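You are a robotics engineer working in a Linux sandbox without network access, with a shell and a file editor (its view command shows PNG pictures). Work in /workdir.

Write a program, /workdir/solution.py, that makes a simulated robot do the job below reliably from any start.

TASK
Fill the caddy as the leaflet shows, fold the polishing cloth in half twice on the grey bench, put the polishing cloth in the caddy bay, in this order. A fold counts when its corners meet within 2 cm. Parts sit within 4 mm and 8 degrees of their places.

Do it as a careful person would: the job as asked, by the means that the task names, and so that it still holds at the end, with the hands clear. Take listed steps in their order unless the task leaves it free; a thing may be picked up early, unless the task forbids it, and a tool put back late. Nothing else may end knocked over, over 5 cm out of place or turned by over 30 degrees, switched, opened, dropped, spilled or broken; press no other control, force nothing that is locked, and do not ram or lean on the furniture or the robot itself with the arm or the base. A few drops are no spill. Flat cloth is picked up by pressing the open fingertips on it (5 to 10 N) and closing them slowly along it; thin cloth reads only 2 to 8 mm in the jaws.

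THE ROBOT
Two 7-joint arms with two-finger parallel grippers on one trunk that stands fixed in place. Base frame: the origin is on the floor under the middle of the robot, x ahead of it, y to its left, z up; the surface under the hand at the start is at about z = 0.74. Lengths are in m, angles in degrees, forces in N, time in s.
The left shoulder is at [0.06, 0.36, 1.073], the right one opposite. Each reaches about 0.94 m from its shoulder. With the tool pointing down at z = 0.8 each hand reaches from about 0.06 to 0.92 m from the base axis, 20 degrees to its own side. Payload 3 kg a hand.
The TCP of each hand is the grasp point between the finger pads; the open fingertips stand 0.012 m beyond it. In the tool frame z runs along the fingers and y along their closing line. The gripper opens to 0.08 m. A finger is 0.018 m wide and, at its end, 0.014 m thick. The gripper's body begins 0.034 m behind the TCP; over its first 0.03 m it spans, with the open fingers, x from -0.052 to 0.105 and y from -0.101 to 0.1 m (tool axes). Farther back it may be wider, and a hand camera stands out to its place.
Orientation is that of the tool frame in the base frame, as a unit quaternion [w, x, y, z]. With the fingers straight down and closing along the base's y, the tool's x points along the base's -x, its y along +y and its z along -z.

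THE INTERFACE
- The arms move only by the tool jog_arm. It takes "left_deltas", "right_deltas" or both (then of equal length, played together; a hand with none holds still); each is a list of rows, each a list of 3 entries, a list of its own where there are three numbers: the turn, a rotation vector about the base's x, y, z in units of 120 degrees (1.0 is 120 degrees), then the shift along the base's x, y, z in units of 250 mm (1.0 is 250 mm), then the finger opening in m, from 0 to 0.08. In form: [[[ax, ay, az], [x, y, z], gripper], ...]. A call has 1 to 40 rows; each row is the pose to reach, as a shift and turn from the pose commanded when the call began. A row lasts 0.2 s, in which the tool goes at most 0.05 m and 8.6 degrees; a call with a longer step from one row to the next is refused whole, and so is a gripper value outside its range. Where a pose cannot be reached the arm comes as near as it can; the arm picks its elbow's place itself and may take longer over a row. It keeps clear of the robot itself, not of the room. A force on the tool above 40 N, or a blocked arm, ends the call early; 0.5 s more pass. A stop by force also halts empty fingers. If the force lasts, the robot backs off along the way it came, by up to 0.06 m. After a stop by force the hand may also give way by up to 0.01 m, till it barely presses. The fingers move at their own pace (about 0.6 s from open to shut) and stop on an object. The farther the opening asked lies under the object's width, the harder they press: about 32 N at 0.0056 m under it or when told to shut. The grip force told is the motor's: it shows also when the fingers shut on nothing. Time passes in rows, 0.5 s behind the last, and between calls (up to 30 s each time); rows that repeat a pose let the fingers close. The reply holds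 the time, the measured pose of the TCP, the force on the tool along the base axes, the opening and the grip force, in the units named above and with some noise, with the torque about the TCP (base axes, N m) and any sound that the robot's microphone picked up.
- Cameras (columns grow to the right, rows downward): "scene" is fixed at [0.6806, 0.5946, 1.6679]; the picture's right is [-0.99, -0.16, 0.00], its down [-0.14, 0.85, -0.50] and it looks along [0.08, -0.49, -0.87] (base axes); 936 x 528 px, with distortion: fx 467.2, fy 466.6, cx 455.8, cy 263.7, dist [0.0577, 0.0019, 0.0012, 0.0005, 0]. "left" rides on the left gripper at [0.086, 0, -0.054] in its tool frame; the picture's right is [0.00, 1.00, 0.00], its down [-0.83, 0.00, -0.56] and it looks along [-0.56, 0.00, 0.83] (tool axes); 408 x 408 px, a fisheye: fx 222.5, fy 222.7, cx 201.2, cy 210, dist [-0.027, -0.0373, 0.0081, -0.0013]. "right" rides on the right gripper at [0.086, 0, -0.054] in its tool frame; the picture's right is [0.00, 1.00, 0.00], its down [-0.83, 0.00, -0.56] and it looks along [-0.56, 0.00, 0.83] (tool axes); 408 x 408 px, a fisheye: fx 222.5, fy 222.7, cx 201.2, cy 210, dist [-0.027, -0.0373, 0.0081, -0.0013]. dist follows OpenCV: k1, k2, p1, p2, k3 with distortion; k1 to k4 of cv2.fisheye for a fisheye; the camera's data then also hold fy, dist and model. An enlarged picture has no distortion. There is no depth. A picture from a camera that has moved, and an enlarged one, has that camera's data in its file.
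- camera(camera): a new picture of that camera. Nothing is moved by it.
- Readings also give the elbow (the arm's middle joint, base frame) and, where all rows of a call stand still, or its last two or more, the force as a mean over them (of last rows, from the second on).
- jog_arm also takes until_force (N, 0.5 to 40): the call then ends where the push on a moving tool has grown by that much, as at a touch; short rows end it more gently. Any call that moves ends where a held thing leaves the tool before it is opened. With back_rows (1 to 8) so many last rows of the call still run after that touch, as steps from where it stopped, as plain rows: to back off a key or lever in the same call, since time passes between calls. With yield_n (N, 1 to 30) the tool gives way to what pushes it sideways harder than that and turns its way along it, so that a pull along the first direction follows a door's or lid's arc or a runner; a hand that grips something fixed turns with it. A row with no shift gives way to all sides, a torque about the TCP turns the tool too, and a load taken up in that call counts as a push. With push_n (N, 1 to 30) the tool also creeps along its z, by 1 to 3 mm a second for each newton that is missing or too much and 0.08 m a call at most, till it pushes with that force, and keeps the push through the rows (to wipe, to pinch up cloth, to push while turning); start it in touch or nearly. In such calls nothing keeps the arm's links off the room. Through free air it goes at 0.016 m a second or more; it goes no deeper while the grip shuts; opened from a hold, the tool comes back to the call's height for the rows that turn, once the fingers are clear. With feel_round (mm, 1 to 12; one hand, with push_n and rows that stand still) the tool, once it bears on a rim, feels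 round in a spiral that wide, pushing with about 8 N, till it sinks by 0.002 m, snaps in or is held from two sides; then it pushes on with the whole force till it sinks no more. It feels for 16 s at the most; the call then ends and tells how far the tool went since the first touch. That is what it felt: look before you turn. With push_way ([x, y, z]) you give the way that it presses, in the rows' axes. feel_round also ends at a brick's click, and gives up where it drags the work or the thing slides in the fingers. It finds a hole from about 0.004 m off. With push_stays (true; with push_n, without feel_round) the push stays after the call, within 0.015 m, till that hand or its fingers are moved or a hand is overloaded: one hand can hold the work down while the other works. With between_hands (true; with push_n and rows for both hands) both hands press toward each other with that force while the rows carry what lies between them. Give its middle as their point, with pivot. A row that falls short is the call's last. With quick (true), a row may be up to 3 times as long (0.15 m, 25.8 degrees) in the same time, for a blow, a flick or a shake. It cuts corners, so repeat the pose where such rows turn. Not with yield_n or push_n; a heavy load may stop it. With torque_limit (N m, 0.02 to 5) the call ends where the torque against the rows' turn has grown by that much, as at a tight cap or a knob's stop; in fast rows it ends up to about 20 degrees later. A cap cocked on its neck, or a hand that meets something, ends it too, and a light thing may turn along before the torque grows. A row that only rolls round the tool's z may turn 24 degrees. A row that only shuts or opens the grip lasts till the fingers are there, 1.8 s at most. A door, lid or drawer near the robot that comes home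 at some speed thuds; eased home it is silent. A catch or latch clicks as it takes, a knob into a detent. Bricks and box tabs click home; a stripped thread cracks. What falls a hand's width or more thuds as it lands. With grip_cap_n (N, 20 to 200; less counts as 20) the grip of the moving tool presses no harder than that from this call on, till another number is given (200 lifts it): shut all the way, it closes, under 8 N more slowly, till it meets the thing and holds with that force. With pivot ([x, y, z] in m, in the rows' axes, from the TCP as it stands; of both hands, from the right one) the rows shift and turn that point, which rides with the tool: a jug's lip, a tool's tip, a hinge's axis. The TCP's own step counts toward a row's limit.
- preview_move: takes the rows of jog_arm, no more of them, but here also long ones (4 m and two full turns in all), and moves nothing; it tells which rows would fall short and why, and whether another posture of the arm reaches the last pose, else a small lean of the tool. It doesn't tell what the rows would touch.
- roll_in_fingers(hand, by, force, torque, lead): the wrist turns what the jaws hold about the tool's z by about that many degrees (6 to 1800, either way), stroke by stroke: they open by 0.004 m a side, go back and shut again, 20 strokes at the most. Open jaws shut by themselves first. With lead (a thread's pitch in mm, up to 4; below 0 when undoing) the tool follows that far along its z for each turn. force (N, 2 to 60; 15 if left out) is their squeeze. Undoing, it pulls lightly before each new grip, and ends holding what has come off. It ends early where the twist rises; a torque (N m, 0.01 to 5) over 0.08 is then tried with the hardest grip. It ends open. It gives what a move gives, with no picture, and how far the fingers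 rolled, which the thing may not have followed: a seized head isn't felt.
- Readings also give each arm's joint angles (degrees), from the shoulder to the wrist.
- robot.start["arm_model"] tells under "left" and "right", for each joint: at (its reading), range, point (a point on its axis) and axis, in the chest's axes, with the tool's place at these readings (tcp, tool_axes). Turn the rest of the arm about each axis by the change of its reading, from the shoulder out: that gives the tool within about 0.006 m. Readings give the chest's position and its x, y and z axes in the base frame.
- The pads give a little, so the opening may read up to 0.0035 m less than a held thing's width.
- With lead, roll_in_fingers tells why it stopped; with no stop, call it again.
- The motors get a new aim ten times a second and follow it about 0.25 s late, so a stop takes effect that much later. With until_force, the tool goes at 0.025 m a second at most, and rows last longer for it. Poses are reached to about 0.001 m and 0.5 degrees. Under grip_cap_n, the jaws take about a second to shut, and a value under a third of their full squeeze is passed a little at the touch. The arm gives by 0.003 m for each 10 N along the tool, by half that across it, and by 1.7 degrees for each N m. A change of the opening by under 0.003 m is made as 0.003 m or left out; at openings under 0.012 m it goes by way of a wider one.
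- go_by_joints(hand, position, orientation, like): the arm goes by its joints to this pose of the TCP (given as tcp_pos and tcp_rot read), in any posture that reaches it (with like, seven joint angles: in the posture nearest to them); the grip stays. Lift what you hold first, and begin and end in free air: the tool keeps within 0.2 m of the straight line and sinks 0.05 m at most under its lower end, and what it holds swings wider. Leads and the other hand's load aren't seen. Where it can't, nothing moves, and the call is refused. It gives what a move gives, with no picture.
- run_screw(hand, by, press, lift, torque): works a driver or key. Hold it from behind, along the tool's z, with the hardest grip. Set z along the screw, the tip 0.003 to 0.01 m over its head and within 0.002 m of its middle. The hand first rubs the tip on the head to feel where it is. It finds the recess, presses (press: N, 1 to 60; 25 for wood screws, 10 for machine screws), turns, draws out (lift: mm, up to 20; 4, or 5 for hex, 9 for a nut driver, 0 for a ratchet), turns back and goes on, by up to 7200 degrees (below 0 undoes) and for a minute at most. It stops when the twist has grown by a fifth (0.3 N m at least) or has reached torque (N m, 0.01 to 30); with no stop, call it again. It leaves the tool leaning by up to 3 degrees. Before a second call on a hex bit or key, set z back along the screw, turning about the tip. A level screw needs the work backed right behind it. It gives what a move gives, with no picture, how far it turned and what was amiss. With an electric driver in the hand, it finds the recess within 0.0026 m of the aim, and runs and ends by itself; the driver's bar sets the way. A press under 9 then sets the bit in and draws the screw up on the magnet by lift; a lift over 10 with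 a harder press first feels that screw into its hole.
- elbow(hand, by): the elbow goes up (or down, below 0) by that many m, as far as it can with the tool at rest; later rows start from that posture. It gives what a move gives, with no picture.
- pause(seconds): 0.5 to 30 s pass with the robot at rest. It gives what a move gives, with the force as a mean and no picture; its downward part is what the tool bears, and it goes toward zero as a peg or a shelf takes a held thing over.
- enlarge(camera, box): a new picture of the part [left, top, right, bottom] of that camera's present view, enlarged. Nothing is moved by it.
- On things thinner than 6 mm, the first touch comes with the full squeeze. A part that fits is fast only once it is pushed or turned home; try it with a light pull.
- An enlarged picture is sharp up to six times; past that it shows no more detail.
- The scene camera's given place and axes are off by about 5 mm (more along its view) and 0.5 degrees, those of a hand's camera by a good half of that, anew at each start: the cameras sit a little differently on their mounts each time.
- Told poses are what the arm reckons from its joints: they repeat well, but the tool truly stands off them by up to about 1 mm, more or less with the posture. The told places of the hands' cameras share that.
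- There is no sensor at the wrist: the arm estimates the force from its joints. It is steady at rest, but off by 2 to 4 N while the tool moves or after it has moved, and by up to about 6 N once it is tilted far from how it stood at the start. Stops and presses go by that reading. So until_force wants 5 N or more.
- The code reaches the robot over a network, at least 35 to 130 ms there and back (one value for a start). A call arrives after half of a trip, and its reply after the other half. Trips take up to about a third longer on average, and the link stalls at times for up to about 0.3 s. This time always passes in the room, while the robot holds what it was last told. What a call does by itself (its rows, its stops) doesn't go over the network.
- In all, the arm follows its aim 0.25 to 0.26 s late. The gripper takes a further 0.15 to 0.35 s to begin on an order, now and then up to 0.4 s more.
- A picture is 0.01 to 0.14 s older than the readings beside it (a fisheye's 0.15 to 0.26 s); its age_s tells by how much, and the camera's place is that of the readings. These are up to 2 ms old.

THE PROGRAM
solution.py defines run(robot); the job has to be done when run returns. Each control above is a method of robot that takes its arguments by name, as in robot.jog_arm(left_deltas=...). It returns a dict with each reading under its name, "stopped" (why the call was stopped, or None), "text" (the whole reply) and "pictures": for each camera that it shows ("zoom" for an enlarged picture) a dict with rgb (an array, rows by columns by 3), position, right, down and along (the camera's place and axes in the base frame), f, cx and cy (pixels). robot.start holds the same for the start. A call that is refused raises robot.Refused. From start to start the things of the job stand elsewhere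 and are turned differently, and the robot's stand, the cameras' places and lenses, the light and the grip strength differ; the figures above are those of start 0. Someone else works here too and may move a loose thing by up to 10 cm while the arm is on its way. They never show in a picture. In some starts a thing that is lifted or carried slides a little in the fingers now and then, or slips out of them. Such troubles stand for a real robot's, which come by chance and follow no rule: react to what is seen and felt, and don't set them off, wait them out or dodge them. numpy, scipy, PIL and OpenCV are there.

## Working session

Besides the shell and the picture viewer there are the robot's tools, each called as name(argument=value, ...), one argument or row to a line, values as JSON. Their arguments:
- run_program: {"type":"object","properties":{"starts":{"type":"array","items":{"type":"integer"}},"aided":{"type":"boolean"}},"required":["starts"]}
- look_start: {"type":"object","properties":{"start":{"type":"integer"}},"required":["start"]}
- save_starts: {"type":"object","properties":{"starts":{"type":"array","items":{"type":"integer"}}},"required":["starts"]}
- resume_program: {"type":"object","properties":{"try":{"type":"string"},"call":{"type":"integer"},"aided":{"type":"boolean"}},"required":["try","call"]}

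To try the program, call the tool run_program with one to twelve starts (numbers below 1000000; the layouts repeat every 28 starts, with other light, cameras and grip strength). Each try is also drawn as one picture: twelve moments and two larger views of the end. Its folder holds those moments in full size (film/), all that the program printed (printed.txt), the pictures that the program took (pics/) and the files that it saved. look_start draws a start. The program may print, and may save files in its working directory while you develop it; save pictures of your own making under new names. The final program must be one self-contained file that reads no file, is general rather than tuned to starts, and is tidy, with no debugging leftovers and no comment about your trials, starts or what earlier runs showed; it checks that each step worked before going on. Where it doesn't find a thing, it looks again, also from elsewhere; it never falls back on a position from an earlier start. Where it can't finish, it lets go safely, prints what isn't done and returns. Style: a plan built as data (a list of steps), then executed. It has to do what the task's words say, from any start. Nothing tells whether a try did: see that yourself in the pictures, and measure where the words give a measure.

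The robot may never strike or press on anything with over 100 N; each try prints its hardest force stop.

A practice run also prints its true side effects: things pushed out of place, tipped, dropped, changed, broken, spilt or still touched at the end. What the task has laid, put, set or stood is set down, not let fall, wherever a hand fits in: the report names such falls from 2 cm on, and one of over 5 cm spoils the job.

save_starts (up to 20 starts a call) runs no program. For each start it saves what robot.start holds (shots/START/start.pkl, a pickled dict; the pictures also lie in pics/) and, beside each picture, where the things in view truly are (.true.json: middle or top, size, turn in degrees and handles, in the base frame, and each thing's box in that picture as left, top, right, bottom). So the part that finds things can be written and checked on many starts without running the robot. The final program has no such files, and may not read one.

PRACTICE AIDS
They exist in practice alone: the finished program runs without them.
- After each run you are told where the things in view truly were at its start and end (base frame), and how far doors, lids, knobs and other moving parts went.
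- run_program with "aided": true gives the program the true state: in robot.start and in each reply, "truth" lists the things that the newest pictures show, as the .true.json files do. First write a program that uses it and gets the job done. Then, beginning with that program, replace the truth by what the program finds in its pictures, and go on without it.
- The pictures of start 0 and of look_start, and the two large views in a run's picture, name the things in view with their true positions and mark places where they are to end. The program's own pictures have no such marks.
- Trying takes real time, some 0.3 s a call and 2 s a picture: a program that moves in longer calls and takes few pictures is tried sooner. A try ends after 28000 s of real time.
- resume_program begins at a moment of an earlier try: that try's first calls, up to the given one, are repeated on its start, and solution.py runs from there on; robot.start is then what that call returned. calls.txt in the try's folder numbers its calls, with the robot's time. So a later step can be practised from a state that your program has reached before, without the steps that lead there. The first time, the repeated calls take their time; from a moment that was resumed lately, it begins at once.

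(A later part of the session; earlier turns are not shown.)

```bash
cd /workdir; sed -n 481,960p solution.py
```

```text
    score, centre, yaw = max(options, key=lambda option: option[0])
    if score < 0.3:
        return None

    def likelihood(caddy):
        if earlier:
            return heading(caddy.yaw) @ heading(earlier.yaw)
        return sum(rim_contrast(view, view.light, grid_around(caddy.socket(part), 0.002, 0.001), part.socket_radius,
                                width=0.002).clip(-0.25, 0.25).mean(-1) for part in PARTS).max()

    return max((Caddy(centre, wrap(yaw + turn)) for turn in (0, 180)), key=likelihood)


def find_socket(picture, part, guess):
    """The middle of the part's socket near the guess, from the side of its rim that the part leaves in view."""
    view = Map(picture, guess, 0.035, CADDY_TOP, 0.00025)
    light = ndimage.gaussian_filter(view.light, 1.5)
    facing = angle_of(picture.eye[:2] - guess) + np.arange(-115, 116, 5)
    centre, score = best_place(lambda centres: rim_contrast(view, light, centres, part.socket_radius, facing, 0.0006)
                               .clip(-0.2, 0.2).mean(-1), guess, 0.008, 0.0005)
    return centre if score > 0.07 else None


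# ---------------------------------------------------------------- the parts

@dataclass(frozen=True)
class Sighting:
    """Where a part stands or lies."""
    foot: np.ndarray
    axis: np.ndarray
    sunk: float = 0.0    # the height to which a socket hides it

    @property
    def upright(self):
        return bool(self.axis[2] > 0.9)

    def point(self, height):
        return self.foot + self.axis * height


def silhouette(view, part, sighting):
    """Masks of where the part would show, and of its colour there."""
    first = unit(np.cross(sighting.axis, [0.3, 0.5, 0.8]))
    circle = heading(np.arange(0, 360, 20)) @ np.array([first, np.cross(sighting.axis, first)])
    bands = zip([sighting.sunk] + [band[0] for band in part.bands], part.bands)
    eye_height = (view.eye - sighting.foot) @ sighting.axis
    whole, colour = np.zeros((2, *view.seen.shape), bool)
    for bottom, (top, radius, coloured) in sorted(bands, key=lambda b: -abs((b[0] + b[1][0]) / 2 - eye_height)):
        rings = [sighting.point(height) + circle * radius for height in (bottom, top)]
        band = view.filled(cast(view.eye, np.vstack(rings), view.z))
        whole[band], colour[band] = True, coloured
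    return whole, colour


def colour_mask(view, part):
    """Where the part's colour shows; a faint shade counts only beside a strong one."""
    near = ndimage.binary_dilation(ndimage.binary_opening(view.coloured(*part.hue, 0.4)), iterations=5)
    return ndimage.binary_closing(ndimage.binary_opening(view.coloured(*part.hue, 0.28, 0.04) & near), iterations=3)


def match_part(view, mask, edges, part, sighting):
    """Slides the sighting onto the mask; gives its merit, how well the colours overlap, and the new sighting."""
    whole, colour = silhouette(view, part, sighting)
    for _ in range(3):
        if not colour.any():
            break
        sighting = replace(sighting, foot=sighting.foot + at(view.xy[mask].mean(0) - view.xy[colour].mean(0), 0))
        whole, colour = silhouette(view, part, sighting)
    overlap = (colour & mask).sum() / (colour | mask).sum()
    plain_outline = whole & ~ndimage.binary_erosion(whole) & ~ndimage.binary_dilation(colour, iterations=4)
    on_edges = edges[plain_outline].sum() / (plain_outline.sum() + 1)
    return overlap + 0.2 * on_edges + 0.06 * sighting.upright, overlap, sighting


def find_part(picture, part, front, floor=BENCH, may_stand=True):
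    """The part, standing or lying, by the shape of its bands; None if the picture doesn't show it."""
    z = floor + 0.03
    wide = Map(picture, (front + 0.22, 0.05), (0.3, 0.68), z, 0.002)
    for blob in blobs(ndimage.binary_dilation(wide.coloured(*part.hue, 0.36), iterations=12)):
        middle = wide.xy[blob].mean(0)
        view = Map(picture, middle, 0.1, z, 0.001)
        mask = colour_mask(view, part)
        if mask.sum() < 150:
            continue
        edges = ndimage.maximum_filter(np.minimum(ndimage.gaussian_gradient_magnitude(view.light, 1.2) / 0.04, 1), 3)
        guesses = [Sighting(at(middle, floor), UP)] * may_stand + [
            Sighting(at(middle - way * 0.04, floor + part.radius), at(way, 0)) for way in heading(np.arange(0, 360, 6))]
        matches = [match_part(view, mask, edges, part, guess) for guess in guesses]
        _, overlap, sighting = max(matches, key=lambda match: match[0])
        if overlap > 0.55 and -0.02 < sighting.point(part.height / 2)[0] - front < 0.5:
            return sighting
    return None


def find_foot(picture, part, guess):
    """The middle of a held part's foot near the guess, from the half of its rim that faces the camera."""
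    view = Map(picture, guess, 0.04, guess[2], 0.00025)
    light = ndimage.gaussian_filter(np.log(view.rgb.max(-1) + 6), 1.5)
    facing = angle_of(picture.eye - guess) + np.arange(-75, 76, 5)
    centre, score = best_place(lambda centres: -rim_contrast(view, light, centres, part.radius, facing, 0.0006)
                               .clip(-0.5, 0.5).mean(-1), guess[:2], 0.014, 0.0005)
    return at(centre + FOOT_ROUNDING * heading(facing.mean()), guess[2]) if score > 0.2 else None


def off_middle(picture, part, pose):
    """How far to one side of the middle between the open fingers the part's colour shows."""
    view = Map(picture, pose.p, 0.03, pose.p[2], 0.001)
    mask = colour_mask(view, part)
    return abs((view.xy[mask].mean(0) - pose.p[:2]) @ pose.axes[:2, 1]) if mask.sum() > 100 else 0.0


def find_again(picture, part, expected):
    """The part near where it is expected, and standing as expected; None if it does not show there."""
    middle = expected.point(part.colour_middle)
    view = Map(picture, middle, 0.07, middle[2], 0.001)
    mask = colour_mask(view, part)
    if mask.sum() < 100:
        return None
    _, overlap, sighting = match_part(view, mask, np.zeros(mask.shape), part, expected)
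    return sighting if overlap > 0.4 else None


# ---------------------------------------------------------------- the cloth

@dataclass(frozen=True)
class Corner:
    """A bend of the cloth's outline."""
    index: int            # along the outline
    tip: np.ndarray
    edges: np.ndarray     # the ways along the outline from the tip: counter-clockwise, then clockwise
    chords: np.ndarray    # how far the outline gets in these ways within 0.13 m, as a share of that
    flaw: float           # about 1 or less for a square, sharp and smooth corner


class Cloth:
    """The cloth as one picture shows it: its outline, counter-clockwise and a millimetre a step."""

    def __init__(self, view, mask):
        self.view, self.mask = view, mask
        self.whole = view.seen[ndimage.binary_dilation(mask, iterations=3)].all() and not (
            mask[[0, -1]].any() or mask[:, [0, -1]].any())
        self.area = mask.sum() * view.cell ** 2
        self.centre = view.xy[mask].mean(0)
        border = max(cv2.findContours(mask.astype(np.uint8), cv2.RETR_EXTERNAL, cv2.CHAIN_APPROX_NONE)[0], key=len)
        border = ndimage.gaussian_filter1d(view.low + view.cell * border[:, 0, ::-1], 1.5, axis=0, mode="wrap")
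        run = np.r_[0, np.cumsum(length(np.diff(border, axis=0)))]
        self.outline = np.stack([np.interp(np.arange(0, run[-1], 0.001), run, values) for values in border.T], -1)
        self.yaw = cv2.minAreaRect((1000 * self.outline).astype(np.float32))[2]
        smooth = ndimage.gaussian_filter(view.light, 1.5)
        self.relief = np.hypot(*np.gradient(smooth)) * ndimage.binary_erosion(mask, iterations=6)

    def corner(self, index):
        """The corner that the straight runs on both sides of this point of the outline make."""
        runs = [self.outline.take(index + sign * np.arange(6, 32), 0, mode="wrap") for sign in (1, -1)]
        edges = np.array([unit(np.polyfit(np.arange(len(run)), run, 1)[0]) for run in runs])
        middles = [run.mean(0) for run in runs]
        along = np.linalg.lstsq((edges * [[1], [-1]]).T, middles[1] - middles[0], rcond=None)[0]
        tip = middles[0] + along[0] * edges[0]
        angle = (angle_of(edges[1]) - angle_of(edges[0])) % 360
        crooked = max(np.std(run @ [-edge[1], edge[0]]) for run, edge in zip(runs, edges))
        blunt = length(self.outline - tip).min()
        relief = self.relief[length(self.view.xy - tip) < 0.04]
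        flaw = length([(angle - 90) / 20, crooked / 0.001, blunt / 0.005, relief.max(initial=0) / 0.05])
        chords = (self.outline.take([index + 130, index - 130], 0, mode="wrap") - self.outline[index]) / 0.13
        return Corner(index, tip if blunt < 0.008 else self.outline[index], edges, chords, flaw)

    def corners(self):
        """All sharp outward bends of the outline, those most like a true corner first."""
        ahead, behind = (np.roll(self.outline, shift, 0) - self.outline for shift in (-16, 16))
        bend = 180 - (angle_of(behind.T) - angle_of(ahead.T)) % 360
        tops = np.flatnonzero((bend > 45) & (bend == ndimage.maximum_filter1d(bend, 25, mode="wrap")))
        in_sight = self.view.sample(self.view.seen * 1.0, self.outline[tops]) > 0.5
        return sorted(map(self.corner, tops[in_sight]), key=lambda corner: corner.flaw)

    def facing(self, way):
        """The heading of the side of the cloth's box that is nearest to this one."""
        return way + (self.yaw - way + 45) % 90 - 45

    def quad(self, way=0.0):
        """The four outermost corners, seen along the way: near left, near right, far right, far left."""
        return [self.corner(np.argmax(self.outline @ heading(self.facing(way) + turn))) for turn in (135, 225, 315, 45)]

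    def free_sides(self):
        """The pairs of corners, in counter-clockwise order, between which the outline is one whole side."""
        corners = [corner for corner in self.quad() + self.corners() if corner.flaw < 2.4]
        return [(start, end) for start, end in permutations(corners, 2)
                if 0.255 < length(end.tip - start.tip) < 0.315 and (end.index - start.index) % len(self.outline) < 330]

    def tips(self, way=0.0):
        return np.array([corner.tip for corner in self.quad(way)])

    def sides(self, way=0.0):
        """The lengths of the near, right, far and left side."""
        tips = self.tips(way)
        return length(tips - np.roll(tips, -1, 0))

    @property
    def heart(self):
        """The spot that lies deepest within the outline."""
        return self.view.xy.reshape(-1, 2)[np.argmax(ndimage.distance_transform_edt(self.mask))]

    @property
    def is_heaped(self):
        return self.area < 0.6 * CLOTH_SIDE ** 2

    @property
    def is_flat(self):
        excess = self.sides() - CLOTH_SIDE
        return (self.area > 0.95 * CLOTH_SIDE ** 2 and -0.014 < excess.min() and excess.max() < 0.022
                and max(corner.flaw for corner in self.quad()) < 2.5)

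    @property
    def skew(self):
        """By how much the diagonal from the near left corner is the longer one."""
        tips = self.tips()
        return length(tips[0] - tips[2]) - length(tips[1] - tips[3])


def cloth_mask(view, front):
    """Where the cloth shows; its pale sheen counts too, except by the wooden rim."""
    mask = view.cloth | view.coloured(*CLOTH_HUE, 0.26) & (view.xy[..., 0] > front + 0.006)
    return ndimage.binary_closing(ndimage.binary_opening(mask & view.seen), iterations=2)


def find_cloth(picture, middle, front):
    view = Map(picture, middle, 0.32, BENCH + 0.002, 0.001)
    found = blobs(ndimage.binary_fill_holes(cloth_mask(view, front)))
    return Cloth(view, found[0]) if found and found[0].sum() > 2000 else None


def lies_as_before(picture, cloth, spot, span, front):
    """Whether the picture shows the cloth around this spot where it was seen earlier."""
    view = Map(picture, spot, span, cloth.view.z, 0.001)
    changed = cloth_mask(view, front) != (cloth.view.sample(cloth.mask * 1.0, view.xy) > 0.5)
    return ndimage.binary_erosion(changed & view.seen & (view.xy[..., 0] > front), iterations=6).sum() < 60


# ---------------------------------------------------------------- the arms

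class Rig:
    """The two arms and their cameras, driven by poses in the base frame."""

    def __init__(self, robot):
        self.robot, self.reading = robot, robot.start
        self.mount = {hand: np.zeros(6) for hand in HANDS}    # the shift and turn of each camera on its mount
        self.aim = {hand: Pose([0, 0, 0]) for hand in HANDS}
        self.aim = {hand: self.measured(hand) for hand in HANDS}

    def measured(self, hand):
        axes = Rotation.from_quat(np.roll(self.reading[hand + "_tcp_rot"], -1)).as_matrix()
        return Pose.from_axes(self.reading[hand + "_tcp_pos"], axes, self.aim[hand].yaw, self.aim[hand].grip)

    def width(self, hand):
        return self.reading[hand + "_grip_width"]

    def rows(self, paths, step, turn):
        """The paths cut into rows that are short enough, the hands in step."""
        rows, now = {hand: [] for hand in paths}, self.aim
        for leg in range(max(map(len, paths.values()))):
            goal = {hand: path[min(leg, len(path) - 1)] for hand, path in paths.items()}
            count = 1 + int(max(max(length(goal[hand].p - now[hand].p) / step, now[hand].turn_to(goal[hand]) / turn)
                                for hand in paths))
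            for hand in paths:
                rows[hand] += [now[hand].toward(goal[hand], (i + 1) / count) for i in range(count)]
            now = goal
        return rows

    def deltas(self, rows):
        """The rows as jog_arm takes them."""
        def row(start, pose):
            turn = Rotation.from_matrix(pose.axes @ start.axes.T).as_rotvec(degrees=True)
            return [(turn / 120).tolist(), ((pose.p - start.p) / 0.25).tolist(), pose.grip]
        return {hand + "_deltas": [row(self.aim[hand], pose) for pose in poses] for hand, poses in rows.items()}

    def travel(self, paths, step=0.04, turn=8.0, rest=0, **options):
        """Takes each hand through its poses, then stays for some rows; gives the reason if it was stopped early."""
        paths = {hand: path if isinstance(path, list) else [path] for hand, path in paths.items()}
        paths = {hand: path + path[-1:] * rest for hand, path in paths.items()}
        while all(paths.values()):
            rows = self.rows(paths, step, turn)
            count = min(next((i for i, pose in enumerate(poses) if i == 40 or self.aim[hand].turn_to(pose) > 150),
                             len(poses)) for hand, poses in rows.items())
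            self.reading = self.robot.jog_arm(**self.deltas({h: rows[h][:count] for h in rows}), **options)
            for hand in rows:
                self.aim[hand] = rows[hand][count - 1]
                there = self.measured(hand)
                astray = length(there.p - self.aim[hand].p) > 0.003 or there.turn_to(self.aim[hand]) > 2
                if self.reading["stopped"] or astray or "push_n" in options:
                    self.aim[hand] = there
            if self.reading["stopped"]:
                return self.reading["stopped"]
            paths = {hand: poses[count:] for hand, poses in rows.items()}
        return None

    def move(self, paths, **options):
        """Like travel, where a stop means that something went wrong."""
        stopped = self.travel(paths, **options)
        if stopped:
            raise Setback(stopped)

    def feel(self, hand, goal, force=6):
        """Goes slowly toward the goal; true if the hand or its load touched something on the way."""
        stopped = self.travel({hand: goal}, step=0.005, until_force=force)
        if stopped and "as much as was asked" not in stopped:
            raise Setback(stopped)
        return bool(stopped)

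    def swing(self, hand, pose, flipped=False):
        """Takes the hand to the pose by its joints: elbow up, or elbow out with the wrist flipped to point outward."""
        side, turn = SIDE[hand], azimuth(hand, pose.p)
        twist = side * (pose.yaw - turn)
        like = ([-side * turn - 28, 30, 25, 140, -132, 35, twist + 120] if flipped
                else [-side * turn, 20, 0, 110, 0, 50, twist])
        try:
            self.reading = self.robot.go_by_joints(hand=hand, position=pose.p.tolist(), like=like, orientation=np.roll(
                Rotation.from_matrix(pose.axes).as_quat(), 1).tolist())
        except self.robot.Refused:
            return False
        self.aim[hand] = pose.but(grip=self.aim[hand].grip)
        self.aim[hand] = self.measured(hand)
        return not self.reading["stopped"]

    def glide(self, poses, clear, rest):
        """Takes the hands to their poses by a way that keeps each TCP at the clear height or above it."""
        low = [hand for hand in poses if self.aim[hand].p[2] < clear - 0.005]
        if low:
            self.move({hand: self.aim[hand].level(clear) for hand in low})
        high = {hand: within_reach(hand, pose.level(max(pose.p[2], clear))) for hand, pose in poses.items()}
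        if "right" in poses:
            self.spare_wall(high["right"])
        for legs in range(1 + int(max(self.aim[hand].turn_to(high[hand]) for hand in poses) / 70), 0, -1):
            for hand in poses:
                self.untwist(hand)
            if legs > 1:
                self.move({hand: self.aim[hand].toward(high[hand], 1 / legs) for hand in poses})
        self.move({hand: [high[hand], pose] for hand, pose in poses.items()}, rest=rest)
        for hand in poses:
            self.tuck_elbow(hand)

    def untwist(self, hand):
        """Brings an arm that has rolled far from its elbow-up posture back to it."""
        _, _, upper_arm, _, forearm, *_ = self.reading[hand + "_joint angles"]
        if abs(forearm) > 100 or abs(upper_arm) > 40 and length((self.aim[hand].p - SHOULDER[hand])[:2]) > 0.45:
            self.swing(hand, self.aim[hand])

    def spare_wall(self, goal):
        """Takes the empty right hand outward by its joints where rows would swing its elbow against the side wall."""
        now = self.aim["right"]
        if now.grip > 0 and self.reading["right_elbow"][1] < -0.37 and goal.p[1] < min(-0.15, now.p[1] - 0.05):
            now, goal = (pose.level(max(pose.p[2], CLEAR_HEIGHT + 0.06)) for pose in (now, goal))
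            self.move({"right": now})
            self.swing("right", goal)

    def tuck_elbow(self, hand):
        """Raises an elbow that stands out to the side, where a wall may be."""
        if SIDE[hand] * self.reading[hand + "_elbow"][1] > max(0.385, SIDE[hand] * self.aim[hand].p[1] + 0.03):
            with suppress(self.robot.Refused):
                self.reading = self.robot.elbow(hand=hand, by=0.05)

    def park(self, *hands):
        poses = {hand: Pose([0.52, 0.33 * SIDE[hand], 1.0]) for hand in hands}
        away = {hand: pose for hand, pose in poses.items() if length(self.aim[hand].p - pose.p) > 0.01}
        if away:
            self.glide(away, CLEAR_HEIGHT, 0)

    def go(self, poses, clear=CLEAR_HEIGHT):
        """Like glide, once an empty hand that would be in the way is parked."""
        for idle in set(HANDS) - set(poses):
            way = np.linspace(self.aim[other_hand(idle)].p, poses[other_hand(idle)].p, 6)[1:]
            if self.aim[idle].grip > 0 and (SIDE[idle] * (self.aim[idle].p - way))[:, 1].min() < 0.3:
                self.park(idle)
        self.glide(poses, clear, 2)

    def press(self, hands, force, rows):
        """Lets the hands sink until they bear on what lies under them with that force."""
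        self.move({hand: self.aim[hand] for hand in hands}, rest=rows - 1, push_n=force)

    def grip(self, hand, opening, **options):
        self.travel({hand: self.aim[hand].but(grip=opening)}, **options)

    def look(self, hand, around=None):
        """A picture from the hand; enlarged so as to hold the given points, if any."""
        pose, lens = self.measured(hand), self.robot.start["pictures"][hand]
        if around is None:
            return Picture(self.robot.camera(camera=hand)["pictures"][hand], pose.axes, self.mount[hand])
        axes = CAMERA_AXES @ pose.axes.T
        place = dict(zip(("right", "down", "along"), axes), position=pose.p + pose.axes @ CAMERA_IN_TOOL)
        uv = Picture({**lens, **place}, pose.axes, self.mount[hand]).pixels(np.asarray(around))
        size = np.array(lens["rgb"].shape[1::-1])
        half = np.clip(np.ptp(uv, axis=0).max() / 2 + 6, 35, 155)
        middle = np.clip((uv.min(0) + uv.max(0)) / 2, half, size - half)
        box = [int(edge) for edge in (*(middle - half), *(middle + half))]
        return Picture(self.robot.enlarge(camera=hand, box=box)["pictures"]["zoom"], pose.axes, self.mount[hand])


# ---------------------------------------------------------------- the bench

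class Bench:
    """What is known of the work place, and the looks that find it out."""

    def __init__(self, rig):
        self.rig = rig
        self.front = None               # the x of the front edge
        self.caddy = None
        self.heap = np.empty((0, 2))    # the points that the crumpled cloth covers
        self.standing = {}              # where the loose parts were last seen
        self.seated = set()

    def point(self, depth, y, height=0.0):
        """The point that far behind the front edge and above the top."""
        return np.array([self.front + depth, y, BENCH + height])

    def look_at(self, hand, target, distance, yaw=0.0, pitch=0.0, zoom=None):
        """A picture of the target, enlarged to the given radius around it, if any."""
        pose = viewpoint(hand, target, distance, yaw, pitch, self.rig.aim[hand].grip)
        self.rig.go({hand: pose.level(max(pose.p[2], CLEAR_HEIGHT))})
        return self.rig.look(hand, None if zoom is None else ring(target, zoom))

    def measure(self):
        """Finds the front edge, and from views of it how each hand camera sits on its mount."""
        self.rig.park("left")
        for x, y in ((0.45, -0.05), (0.38, -0.1), (0.55, -0.1), (0.62, -0.2)):
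            self.rig.go({"right": Pose.pitched([x, y, 1.02], 0, -15)})
            self.front = find_front(self.rig.look("right"))
            if self.front:
                break
        else:
            raise Setback("the bench's front edge is not in sight")
        for hand in HANDS[::-1]:
            self.rig.mount[hand], pictures = np.zeros(6), []
            for depth, height, yaw, pitch in ((0.1, 0.3, 0, -15), (0.11, 0.135, 0, -20), (0.14, 0.135, 90, -10),
                                              (0.02, 0.135, 90, -10), (0.03, 0.135, 175, 0)):
                place = self.point(depth, 0.03 * SIDE[hand], height)
                self.rig.go({hand: Pose.pitched(place, -SIDE[hand] * yaw, pitch)})
                pictures.append(self.rig.look(hand))
            self.rig.mount[hand], self.front = fit_mount(pictures, self.front)
            self.rig.park(hand)

    def find_caddy(self):
        """Looks where the caddy was last seen, then over the bench's left half."""
        views = [(self.point(0.27, 0.33), 0.42, 0), (self.point(0.35, 0.33), 0.45, -30),
                 (self.point(0.2, 0.45), 0.42, 20), (self.point(0.25, 0.18), 0.42, -20)]
        if self.caddy:
            views.insert(0, (at(self.caddy.centre, BENCH), 0.4, 0))
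        for target, distance, yaw in views:
            picture = self.look_at("left", target, distance, yaw)
            self.note_heap(picture)
            caddy = find_caddy(picture, self.front, self.caddy if self.seated else None)
            if caddy:
                self.caddy = caddy
                return caddy
        raise Setback("the caddy is not in sight")

    def note_heap(self, picture):
        view = Map(picture, self.point(0.22, 0), (0.25, 0.4), BENCH + 0.01, 0.005)
        mask = ndimage.binary_opening(view.cloth)
        if mask.sum() > 200 and view.seen[ndimage.binary_dilation(mask, iterations=2)].all():
            self.heap = view.xy[mask]

    def find_part(self, part):
        """Looks where the part was last seen, then all over the bench."""
        views = [("right", self.point(0.2, -0.25), 0.34, -45), ("right", self.point(0.3, -0.28), 0.36, -5),
                 ("right", self.point(0.15, -0.05), 0.34, 20), ("left", self.point(0.15, 0.1), 0.34, -20),
                 ("left", self.point(0.2, 0.38), 0.36, 30), ("left", self.point(0.35, 0.2), 0.38, -30)]
        if part in self.standing:
            xy = self.standing.pop(part)
            hand = "left" if xy[1] > -0.12 else "right"
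            views.insert(0, (hand, at(xy, BENCH + 0.04), 0.24, azimuth(hand, xy) - 30))
        for hand, target, distance, yaw in views:
            picture = self.look_at(hand, target, distance, yaw, 14)
            self.note_heap(picture)
            sightings = {other: find_part(picture, other, self.front) for other in PARTS if other not in self.seated}
            self.standing.update({other: seen.foot[:2] for other, seen in sightings.items() if seen})
            if sightings[part]:
                return sightings[part]
        raise Setback(f"the {part.name} is not in sight")

    def locate(self, hand, part, rough):
        """The part at its true height, which two views from different sides give."""
        views = []
```

```bash
cd /workdir; sed -n 961,1400p solution.py
```

```text
        for turn in (-65, 25, -115, -20, 65):
            target = rough.point(part.colour_middle)
            picture = self.look_at(hand, target, 0.23, azimuth(hand, target) + SIDE[hand] * turn)
            seen = find_part(picture, part, self.front, may_stand=rough.upright)
            if seen:
                rough = seen
                views.append((picture.eye, rough.point(part.colour_middle)))
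            if len(views) == 2:
                levels = rough.point(part.colour_middle)[2] + np.arange(0, 0.05, 0.002)
                level = min(levels, key=lambda z: length(cast(*views[0], z) - cast(*views[1], z)))
                return find_part(picture, part, self.front, BENCH + level - levels[0], rough.upright) or rough
        raise Setback(f"the {part.name} is no longer where it was")

    def others(self, part):
        """Where the other parts stand, as far as that is known."""
        places = {**self.standing, **{seated: self.caddy.socket(seated) for seated in self.seated}}
        return {other: xy for other, xy in places.items() if other != part}

    def room_at(self, xy, part):
        """The distance from xy to the nearest known thing other than the part."""
        things = np.vstack([self.heap, *self.others(part).values()])
        return length(things - xy).min(initial=self.caddy.outside(xy))

    def gap(self, points, part):
        """How far the points keep from the caddy and from the other parts, up to 0.012 m."""
        gaps = [np.maximum(length(points[..., :2] - xy) - other.radius, points[..., 2] - CADDY_FLOOR - other.height)
                for other, xy in self.others(part).items()]
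        return min(0.012, np.min([self.caddy.gap(points), *gaps]))


# ---------------------------------------------------------------- filling the caddy

MOST_SLIDE = 0.04    # how far a part can slide down in the fingers and still be held


class Filler:
    """Brings the parts to their sockets; the right hand passes on what the left one cannot reach."""

    def __init__(self, rig, bench):
        self.rig, self.bench = rig, bench
        self.foot = np.zeros(3)    # of the held part, in the tool frame
        self.pitch = 0             # with which the hand holds that part upright
        self.caddy_drawn = False
        self.begun = set()         # the parts that the hands have set about
        self.tried = []            # where the fingers have failed to take a part

    def seat(self, part):
        """Stands the part up, passes it to the left hand and puts it in, as far as each is needed."""
        bench = self.bench
        if bench.caddy is None:
            bench.find_caddy()
        if part in self.begun and self.is_seated(part):
            return
        self.begun.add(part)
        for _ in range(8):
            sighting = bench.find_part(part)
            hand = "left" if sighting.foot[1] > -0.12 else "right"
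            if not sighting.upright or bench.caddy.outside(sighting.foot[:2]) < 0.02:
                sighting = bench.locate(hand, part, sighting)
            foot = sighting.foot
            if not sighting.upright:
                self.take_lying(hand, part, sighting)
            elif hand == "right" or not reaches("left", Pose(foot + 0.06 * UP, azimuth("left", foot))):
                self.pick(hand, part, foot)
                self.set_on_bench(hand, part)
            else:
                self.insert(part, foot)
                if self.is_seated(part):
                    return
        raise Setback(f"the {part.name} does not come to stand in its socket")

    def is_seated(self, part):
        """Whether the part shows in its socket; one that was not felt to go in has to show there from two sides."""
        bench = self.bench
        socket = bench.find_caddy().socket(part)
        needed, limit = (1, 0.008) if part in bench.seated else (2, 0.0045)
        bench.seated.discard(part)
        for turn in (0, -50, 30)[:4 - needed]:
            picture = bench.look_at("left", at(socket, CADDY_TOP + 0.02), 0.22, azimuth("left", socket) + turn, 12)
            seen = find_again(picture, part, Sighting(at(socket, CADDY_FLOOR), UP, CADDY_TOP - CADDY_FLOOR))
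            needed -= bool(seen and length(seen.foot[:2] - socket) < limit)
            if not needed:
                bench.seated.add(part)
                bench.standing.pop(part, None)
                return True
        return False

    def grasp(self, hand, part, foot, pitch=None):
        """The yaw and pitch that hold the part upright on that spot, with the hand clear of the other parts."""
        points, options = [foot + UP * (part.grip_height + rise) for rise in (0, 0.11)], []
        for turn in range(-180, 101, 10):
            yaw = azimuth(hand, foot) + SIDE[hand] * turn
            lean = least_pitch(hand, points, yaw) if pitch is None else pitch
            if lean is not None and all(reaches(hand, Pose.pitched(p, yaw, lean)) for p in points):
                gap = self.bench.gap(Pose.pitched(points[0], yaw, lean).underside, part)
                options.append((abs(lean) + abs(turn) / 5 + 10 * (abs(turn) > 60) - 1500 * gap, yaw, lean))
        if not options:
            raise Setback(f"the {hand} hand cannot hold the {part.name} there")
        return min(options)[1:]

    def pick(self, hand, part, foot, pitch=None):
        """Takes the standing part from above, looking again on the way."""
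        rig = self.rig
        yaw, self.pitch = self.grasp(hand, part, foot, pitch)
        pose = Pose.pitched(foot + UP * part.grip_height, yaw, self.pitch, 2 * part.radius + 0.036)
        rig.go({hand: pose.up(0.075)})
        sighting = find_again(rig.look(hand), part, Sighting(foot, UP))
        if not sighting or length(sighting.foot - foot) > 0.02:
            raise Setback(f"the {part.name} is no longer where it was")
        pose = pose.shifted(sighting.foot - foot)
        rig.move({hand: pose.up(part.height - part.grip_height + 0.02)})
        self.take(hand, part, pose, sighting.foot)

    def take(self, hand, part, pose, foot):
        """Lowers the hand to the pose and grips; notes where the foot is in the tool."""
        rig = self.rig
        self.tried.append(pose.p)
        if rig.feel(hand, pose, 8) and rig.aim[hand].p[2] > pose.p[2] + 0.005:
            raise Setback(f"the fingers met something above the {part.name}")
        rig.grip(hand, 0, grip_cap_n=40)
        if abs(rig.width(hand) - 2 * part.radius) > 0.005:
            rig.grip(hand, pose.grip)
            raise Setback(f"the fingers missed the {part.name}")
        held = rig.measured(hand)
        self.foot = (foot - held.p) @ held.axes * [1, 0, 1]
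        self.tried = []

    def holding_at(self, hand, part, place):
        """The pose that holds the part upright with its foot at the place."""
        pose = Pose.pitched(place, *self.grasp(hand, part, place, self.pitch), 0)
        return pose.shifted(-pose.axes @ self.foot)

    def foot_now(self, hand):
        held = self.rig.measured(hand)
        return held.p + held.axes @ self.foot

    def carry(self, hand, pose):
        """Takes the hand to the pose with the held part's foot above the other things."""
        self.rig.go({hand: pose}, clear=BENCH + 0.115 - (pose.axes @ self.foot)[2])

    def let_go(self, hand, part):
        """Opens the fingers and lifts them; a standing part that clings to one of them is first rocked off it."""
        rig = self.rig
        pose = rig.aim[hand].but(grip=2 * part.radius + 0.022)
        loose = pose.but(grip=2 * part.radius + 0.007)
        rig.grip(hand, pose.grip)
        for angle, sink in ((12, 0), (15, 0.005), (20, 0.008)):
            if pose.p[2] < BENCH + 0.03 or off_middle(rig.look(hand), part, pose) < 0.006:
                break
            rig.grip(hand, loose.grip)
            rig.travel({hand: [loose.up(-sink).tipped(heading(pose.yaw) * by) for by in (0, angle, -angle, 0)]}, turn=5)
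            rig.move({hand: [loose, pose]}, rest=3)
        rig.move({hand: pose.level(CLEAR_HEIGHT)})

    def set_on_bench(self, hand, part):
        """Sets the held part down as it was taken, on a free spot that both hands reach."""
        bench = self.bench
        spots = [bench.point(depth, y) for depth in np.arange(0.08, 0.2, 0.03) for y in np.arange(-0.09, 0.1, 0.03)]
        spot = max(spots, key=lambda p: min(bench.room_at(p[:2], part), 0.085) - 0.1 * length(p - bench.point(0.08, 0)))
        pose = self.holding_at(hand, part, spot)
        self.carry(hand, pose.up(MOST_SLIDE))
        if not self.rig.feel(hand, pose.up(-0.015)):
            raise Setback(f"the {part.name} did not come down on the bench")
        self.let_go(hand, part)
        bench.standing[part] = spot[:2]

    def failures_at(self, pose):
        return sum(length(pose.p - p) < 0.007 for p in self.tried)

    def take_lying(self, hand, part, sighting):
        """Stands the lying part up, with the camera toward its top; from a cramped place it is only moved clear."""
        bench = self.bench
        spot = sighting.point(0.045) + UP * max(0, 0.014 - part.radius)
        outward = azimuth(hand, spot)
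        twist = SIDE[hand] * (wrist_yaw(hand, spot, angle_of(-sighting.axis)) - outward)
        yaw = outward + SIDE[hand] * np.clip(twist, -199, 109)
        pose = within_reach(hand, Pose(spot, yaw, grip=2 * part.radius + 0.024))
        room = min(bench.room_at(sighting.point(along)[:2], part) for along in (0, part.height / 2, part.height))
        if (room < 0.02 or bench.gap(pose.underside, part) < 0.005 or pose.underside[:, 2].min() < BENCH - 0.002
                or self.failures_at(pose) or not reaches(hand, pose)):
            return self.move_clear(hand, part, sighting)
        self.rig.go({hand: pose.up(0.035)})
        self.take(hand, part, pose, sighting.foot)
        self.pitch = pose.lean @ heading(pose.yaw) - 90
        self.stand_by_edge(hand, part)

    def move_clear(self, hand, part, sighting):
        """Takes the lying part wherever the fingers have room, and lays it on a free spot."""
        options = []
        for along, flip, skew, pitch in product(np.arange(0.012, 0.063, 0.01), (0, 180), range(-40, 41, 20),
                                                (-40, -20, 0, 15)):
            spot, foot = (sighting.point(along) + UP * rise for rise in (0.005, -part.radius))
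            yaw = wrist_yaw(hand, spot, angle_of(sighting.axis) + flip + skew)
            pose = within_reach(hand, Pose.pitched(spot, yaw, pitch, 2 * part.radius + 0.014 + abs(skew) / 1500))
            rise = max(0, foot[2] + 0.002 - pose.underside[:, 2].min())
            gap = min(self.bench.gap(pose.up(rise).but(grip=opening).underside, part)
                      for opening in (pose.grip, 2 * part.radius))
            if reaches(hand, pose) and rise < 0.005 and gap > 0.002:
                awkward = (abs(skew) + length(pose.lean)) / 10 + 100 * abs(along - part.colour_middle)
                options.append((awkward - 2000 * min(gap, 0.006) + 10 * self.failures_at(pose), pose.up(rise), foot))
        if not options or len(self.tried) % 4 == 3:
            return self.roll_out(hand, part, sighting)
        _, pose, foot = min(options, key=lambda option: option[0])
        self.rig.go({hand: pose.up(0.035)})
        self.take(hand, part, pose, foot)
        self.pitch = pose.lean @ heading(pose.yaw)
        self.set_on_bench(hand, part)

    def roll_out(self, hand, part, sighting):
        """Presses the shut fingers on a part that lies along a wall, and rolls it away from there."""
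        rig, bench = self.rig, self.bench
        middle, across = sighting.point(0.035), np.cross(UP, sighting.axis)
        room = [bench.gap(middle + np.outer(np.arange(0.008, 0.03, 0.002), way), part)
                - 0.001 * length(middle + way - SHOULDER[hand]) for way in (across, -across)]
        away = across * np.sign(room[0] - room[1])
        self.tried = []
        for lead, turn in product(np.arange(-0.008, 0.012, 0.001), (0, 180, 90, 270)):
            yaw = wrist_yaw(hand, middle, angle_of(sighting.axis) + turn)
            pose = within_reach(hand, Pose(middle + lead * away + UP * (part.radius + 0.006), yaw, grip=0.002))
            overlap = ((middle - pose.underside[len(HAND_BODY):]) @ away).max()
            if reaches(hand, pose) and overlap > 0.003 and bench.gap(pose.underside, part) > 0.002:
                rig.go({hand: pose.up(0.024)})
                rig.feel(hand, pose.up(-0.002), 5)
                rig.press([hand], 5, 3)
                rig.move({hand: rig.aim[hand].shifted(2 * (overlap - 0.001) * away)}, step=0.003, push_n=5)
                return rig.move({hand: rig.aim[hand].up(0.02)}, step=0.01)
        raise Setback(f"the fingers have no room at the {part.name}")

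    def stand_by_edge(self, hand, part):
        """Stands a part that is held from its side; the hand lies level for it, off the bench's front edge."""
        bench, rig = self.bench, self.rig
        spot = max((bench.point(0.04, y) for y in np.arange(-0.06, 0.07, 0.03)),
                   key=lambda p: min(bench.room_at(p[:2], part), 0.1) - 0.1 * abs(p[1]))
        pose = Pose.pitched(spot, -210 * SIDE[hand], self.pitch, 0)
        pose = pose.shifted(-pose.axes @ self.foot)
        over = Pose(at(spot, BENCH + 0.22), -180 * SIDE[hand], grip=0)
        rig.go({hand: over}, clear=BENCH + 0.16)
        if not rig.swing(hand, pose.up(0.12), flipped=True):
            raise Setback(f"the hand cannot turn the {part.name} upright")
        rig.move({hand: pose.up(MOST_SLIDE)}, step=0.025)
        if not rig.feel(hand, pose.up(-0.02)):
            raise Setback(f"the {part.name} did not come down on the bench")
        rig.grip(hand, 0.07)
        back = rig.aim[hand].shifted(-0.045 * pose.axes[:, 2])
        rig.move({hand: [back, back.up(0.14)]}, step=0.025)
        rig.swing(hand, over)
        bench.standing[part] = spot[:2]

    def put_down(self, part):
        """Stands the part on the bench if a hand still holds it, and takes the hands away."""
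        for hand in HANDS:
            if self.rig.aim[hand].grip == 0 and self.rig.width(hand) > part.radius:
                (self.set_on_bench if self.pitch > -55 else self.stand_by_edge)(hand, part)
        self.rig.park(*HANDS)

    def draw_caddy(self, socket):
        """Takes the caddy by a wall and slides it a little nearer."""
        rig, caddy = self.rig, self.bench.find_caddy()
        walls = [(caddy.point(along, across), caddy.yaw + turn + flip) for flip in (0, 180)
                 for along, across, turn in ((-0.098, -0.05, 90), (0.098, -0.05, 90), (0, -0.126, 0))]
        poses = [Pose(at(xy, CADDY_FLOOR + 0.017), wrist_yaw("left", xy, yaw), grip=0.034) for xy, yaw in walls]
        pose = min(poses, key=lambda p: length(p.p - SHOULDER["left"]) + (not reaches("left", p)))
        rig.go({"left": within_reach("left", pose.up(0.035))})
        if rig.feel("left", within_reach("left", pose), 8):
            raise Setback("the fingers met something above the caddy's wall")
        rig.grip("left", 0, grip_cap_n=30)
        self.caddy_drawn = rig.width("left") > 0.0007
        if self.caddy_drawn:
            rig.travel({"left": rig.aim["left"].shifted(at(-0.04 * heading(azimuth("left", socket)), 0))}, step=0.008)
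        rig.grip("left", 0.02)
        self.bench.find_caddy()

    def insert(self, part, foot):
        """The left hand lines the part's foot up with the socket by sight and lowers it in."""
        bench, rig = self.bench, self.rig
        socket = bench.find_caddy().socket(part)
        if not self.caddy_drawn and not reaches("left", Pose.pitched(at(socket, 0.8), azimuth("left", socket), 22)):
            self.draw_caddy(socket)
            socket = bench.caddy.socket(part)
        self.pick("left", part, foot, self.grasp("left", part, at(socket, CADDY_FLOOR))[1])
        for nudge, way in [(0, 0)] * 2 + [(0.0014, way) for way in (0, 180, 60, 240, 120, 300, 0)]:
            above = self.holding_at("left", part, at(socket, CADDY_FLOOR)).up(CADDY_TOP - CADDY_FLOOR + MOST_SLIDE)
            if length(above.p - rig.aim["left"].p) > 0.01:
                self.carry("left", above)
            foot = self.foot_now("left")
            picture = rig.look("left", np.vstack([ring(foot, 0.035), ring(at(socket, CADDY_TOP), 0.03)]))
            seen = find_socket(picture, part, socket)
            if seen is None:
                self.carry("left", above.up(0.08))
                socket = bench.find_caddy().socket(part)
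                continue
            socket, foot, held = seen, find_foot(picture, part, foot), rig.measured("left")
            if foot is not None:
                self.foot = (foot - held.p) @ held.axes
            if self.lower_into(at(socket + nudge * heading(held.yaw + way), CADDY_TOP)):
                self.let_go("left", part)
                bench.seated.add(part)
                return
        raise Setback(f"the {part.name} does not go into its socket")

    def lower_into(self, mouth):
        """Lowers the foot through the mouth; where it meets the rim instead, learns its height and lifts it again."""
        rig, start = self.rig, mouth + UP * 0.018
        if not rig.feel("left", rig.aim["left"].shifted(start - self.foot_now("left")), 8):
            for _ in range(2):
                miss = start - self.foot_now("left")
                if length(miss[:2]) > 0.0005 or abs(miss[2]) > 0.002:
                    rig.move({"left": rig.aim["left"].shifted(miss)}, rest=2)
            rig.feel("left", rig.aim["left"].up(-0.046))
        depth = CADDY_TOP - self.foot_now("left")[2]
        if depth > 0.012:
            return True
        if abs(depth) > 0.003:
            self.foot = self.foot + UP * depth @ rig.measured("left").axes
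        rig.move({"left": rig.aim["left"].up(0.04)}, rest=2)
        return False


# ---------------------------------------------------------------- handling the cloth

# Every pinch leaves a kink in the cloth, so spreading it is given up after this many rounds in all.
SPREADING_ROUNDS = 32
# How far the once folded strip's end, and the twice folded packet's corner, hang over the front edge to be taken.
STRIP_OVERHANG = 0.021
CORNER_OVERHANG = 0.032
# On the strip's end each hand stands this far from the middle and leans away from the other by this angle.
HALF_SPAN = 0.052
SPLAY = 10
# The stations of a hand: place along its way, height and perhaps lean.
LAY_AWAY = ((0.02, 0.32), (0.17, 0.13), (0.285, 0.04), (0.32, 0.018))
LAY_TOWARD = ((0.36, 0.32), (0.2, 0.13), (0.07, 0.04), (0.03, 0.018))
FOLD_ARC = ((-0.238, 0.06, 35), (-0.178, 0.115, 15), (-0.128, 0.135, -5), (-0.078, 0.11, -25), (-0.028, 0.06, -35),
            (-0.001, 0.028, -25))
BAY_ARC = ((-0.085, 0.25, 0), (-0.092, 0.205, 0), (-0.058, 0.15, 15), (0.02, 0.075, 20), (0.075, 0.03, 20))


class Handler:
    """The single moves with the cloth: looking, pinching, shoving, scooping and putting down."""

    def __init__(self, rig, bench):
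        self.rig, self.bench = rig, bench
        self.last_seen = None
        self.doubted = None    # the cloth's middle when it last seemed to have moved

    @property
    def lane(self):
        """The y at which the cloth is worked on, with room for the left hand beside the caddy."""
        caddy = self.bench.caddy
        return min(-0.04, caddy.border()[:, 1].min() - 0.195, min(caddy.socket(part)[1] for part in PARTS) - 0.29)

    def look(self):
        """The whole cloth from above: where it was last, or wherever else it turns up."""
        bench = self.bench
        spots = [bench.point(depth, y)[:2] for y in (0, -0.22, 0.25) for depth in (0.2, 0.03)]
        for spot in ([] if self.last_seen is None else [self.last_seen]) + spots:
            for distance in (0.38, 0.4, 0.44):
                picture = bench.look_at("left" if spot[1] > 0.1 else "right", at(spot, BENCH), distance, 0, -10, 0.22)
                cloth = find_cloth(picture, spot, bench.front)
                if cloth is None:
                    break
                spot = self.last_seen = cloth.centre
                if cloth.whole and spot[0] < bench.front - 0.04:
                    raise Unfinished("the cloth has fallen off the bench")
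                if cloth.whole:
                    return cloth
        raise Setback("the cloth is not in sight")

    def workable(self, poses):
        """Whether the hands can work on the bench in these poses, clear of the caddy and its parts."""
        caddy = self.bench.caddy
        return all(reaches(hand, pose) and 0.02 < pose.p[0] - self.bench.front < 0.38 and pose.p[1] > -0.36
                   and caddy.outside(pose.p[:2]) > 0.04
                   and min(length(caddy.socket(part) - pose.p[:2]) for part in PARTS) > 0.15
                   for hand, pose in poses.items())

    @staticmethod
    def middle_line(cloth):
        """The poses that pinch up the flat cloth at the middle of its left and its right side."""
        tips = cloth.tips()
        ends = {"left": tips[[0, 3]].mean(0), "right": tips[[1, 2]].mean(0)}
        inward = {hand: unit(ends[other_hand(hand)] - ends[hand]) for hand in HANDS}
        return {hand: Pose(at(ends[hand] + 0.02 * inward[hand], TOUCH), angle_of(inward[hand]), grip=0.044)
                for hand in HANDS}

    def hover(self, cloth, poses, span=0.09):
        """Brings the hands over their poses, and makes sure that the cloth is still there."""
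        self.rig.go({hand: pose.up(0.08) for hand, pose in poses.items()})
        self.check_place(cloth, poses, span)

    def check_place(self, cloth, poses, span):
        """A tall heap looks different from near by; one that a second look found unmoved passes."""
        if self.doubted is not None and length(cloth.centre - self.doubted) < 0.004:
            return
        hand, pose = next(iter(poses.items()))
        if not lies_as_before(self.rig.look(hand), cloth, pose.p, span, self.bench.front):
            self.doubted = cloth.centre
            raise Setback("the cloth is no longer where it was")

    def holds(self, hand):
        return self.rig.aim[hand].grip == 0 and self.rig.width(hand) > 0.0007

    def check_hold(self, *hands):
        if not all(map(self.holds, hands)):
            raise Undone("the cloth is not in the fingers")

    def pinch(self, cloth, poses, span=0.09):
        """Presses the open fingertips on the cloth, closes them along it and lifts it a little."""
        rig, empty = self.rig, poses
        self.hover(cloth, poses, span)
        for force in (7, 9, 10):
            descent = {hand: [rig.aim[hand].but(grip=pose.grip), pose.up(0.006)] for hand, pose in empty.items()}
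            rig.move(descent, step=0.03)
            rig.press(empty, force, 7)
            for _ in range(3):
                shut = {hand: rig.aim[hand].but(grip=0) for hand in empty}
                if not rig.travel(shut, rest=1, push_n=force, grip_cap_n=60):
                    break
            rig.travel({hand: pose.but(grip=0).up(0.025) for hand, pose in empty.items()}, step=0.01, rest=2)
            empty = {hand: pose for hand, pose in poses.items() if not self.holds(hand)}
            if not empty:
                return
        rig.move({hand: pose.but(grip=0).up(0.006) for hand, pose in poses.items()}, step=0.01)
        self.release(poses, 0.03)
        raise Setback("the fingers come up without the cloth")

    def shove(self, hand, cloth, path):
        """Presses the open fingers on the cloth at the first pose, and slides it with them through the others."""
        rig = self.rig
        self.hover(cloth, {hand: path[0]}, 0.09 if cloth.area > 0.035 else 0.03)
        rig.move({hand: path[0].up(0.006)}, step=0.02)
        rig.press([hand], 7, 7)
        rig.move({hand: [pose.level(rig.aim[hand].p[2]) for pose in path[1:]]}, step=0.02, turn=7, push_n=7)
        rig.move({hand: rig.aim[hand].up(0.06)}, rest=2)
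        self.last_seen = cloth.centre + path[-1].p[:2] - path[0].p[:2]

    def pat(self, hand, cloth, pose, force):
        """Presses the cloth flat under the fingertips."""
        rig = self.rig
        self.hover(cloth, {hand: pose})
        rig.move({hand: pose}, step=0.02)
```

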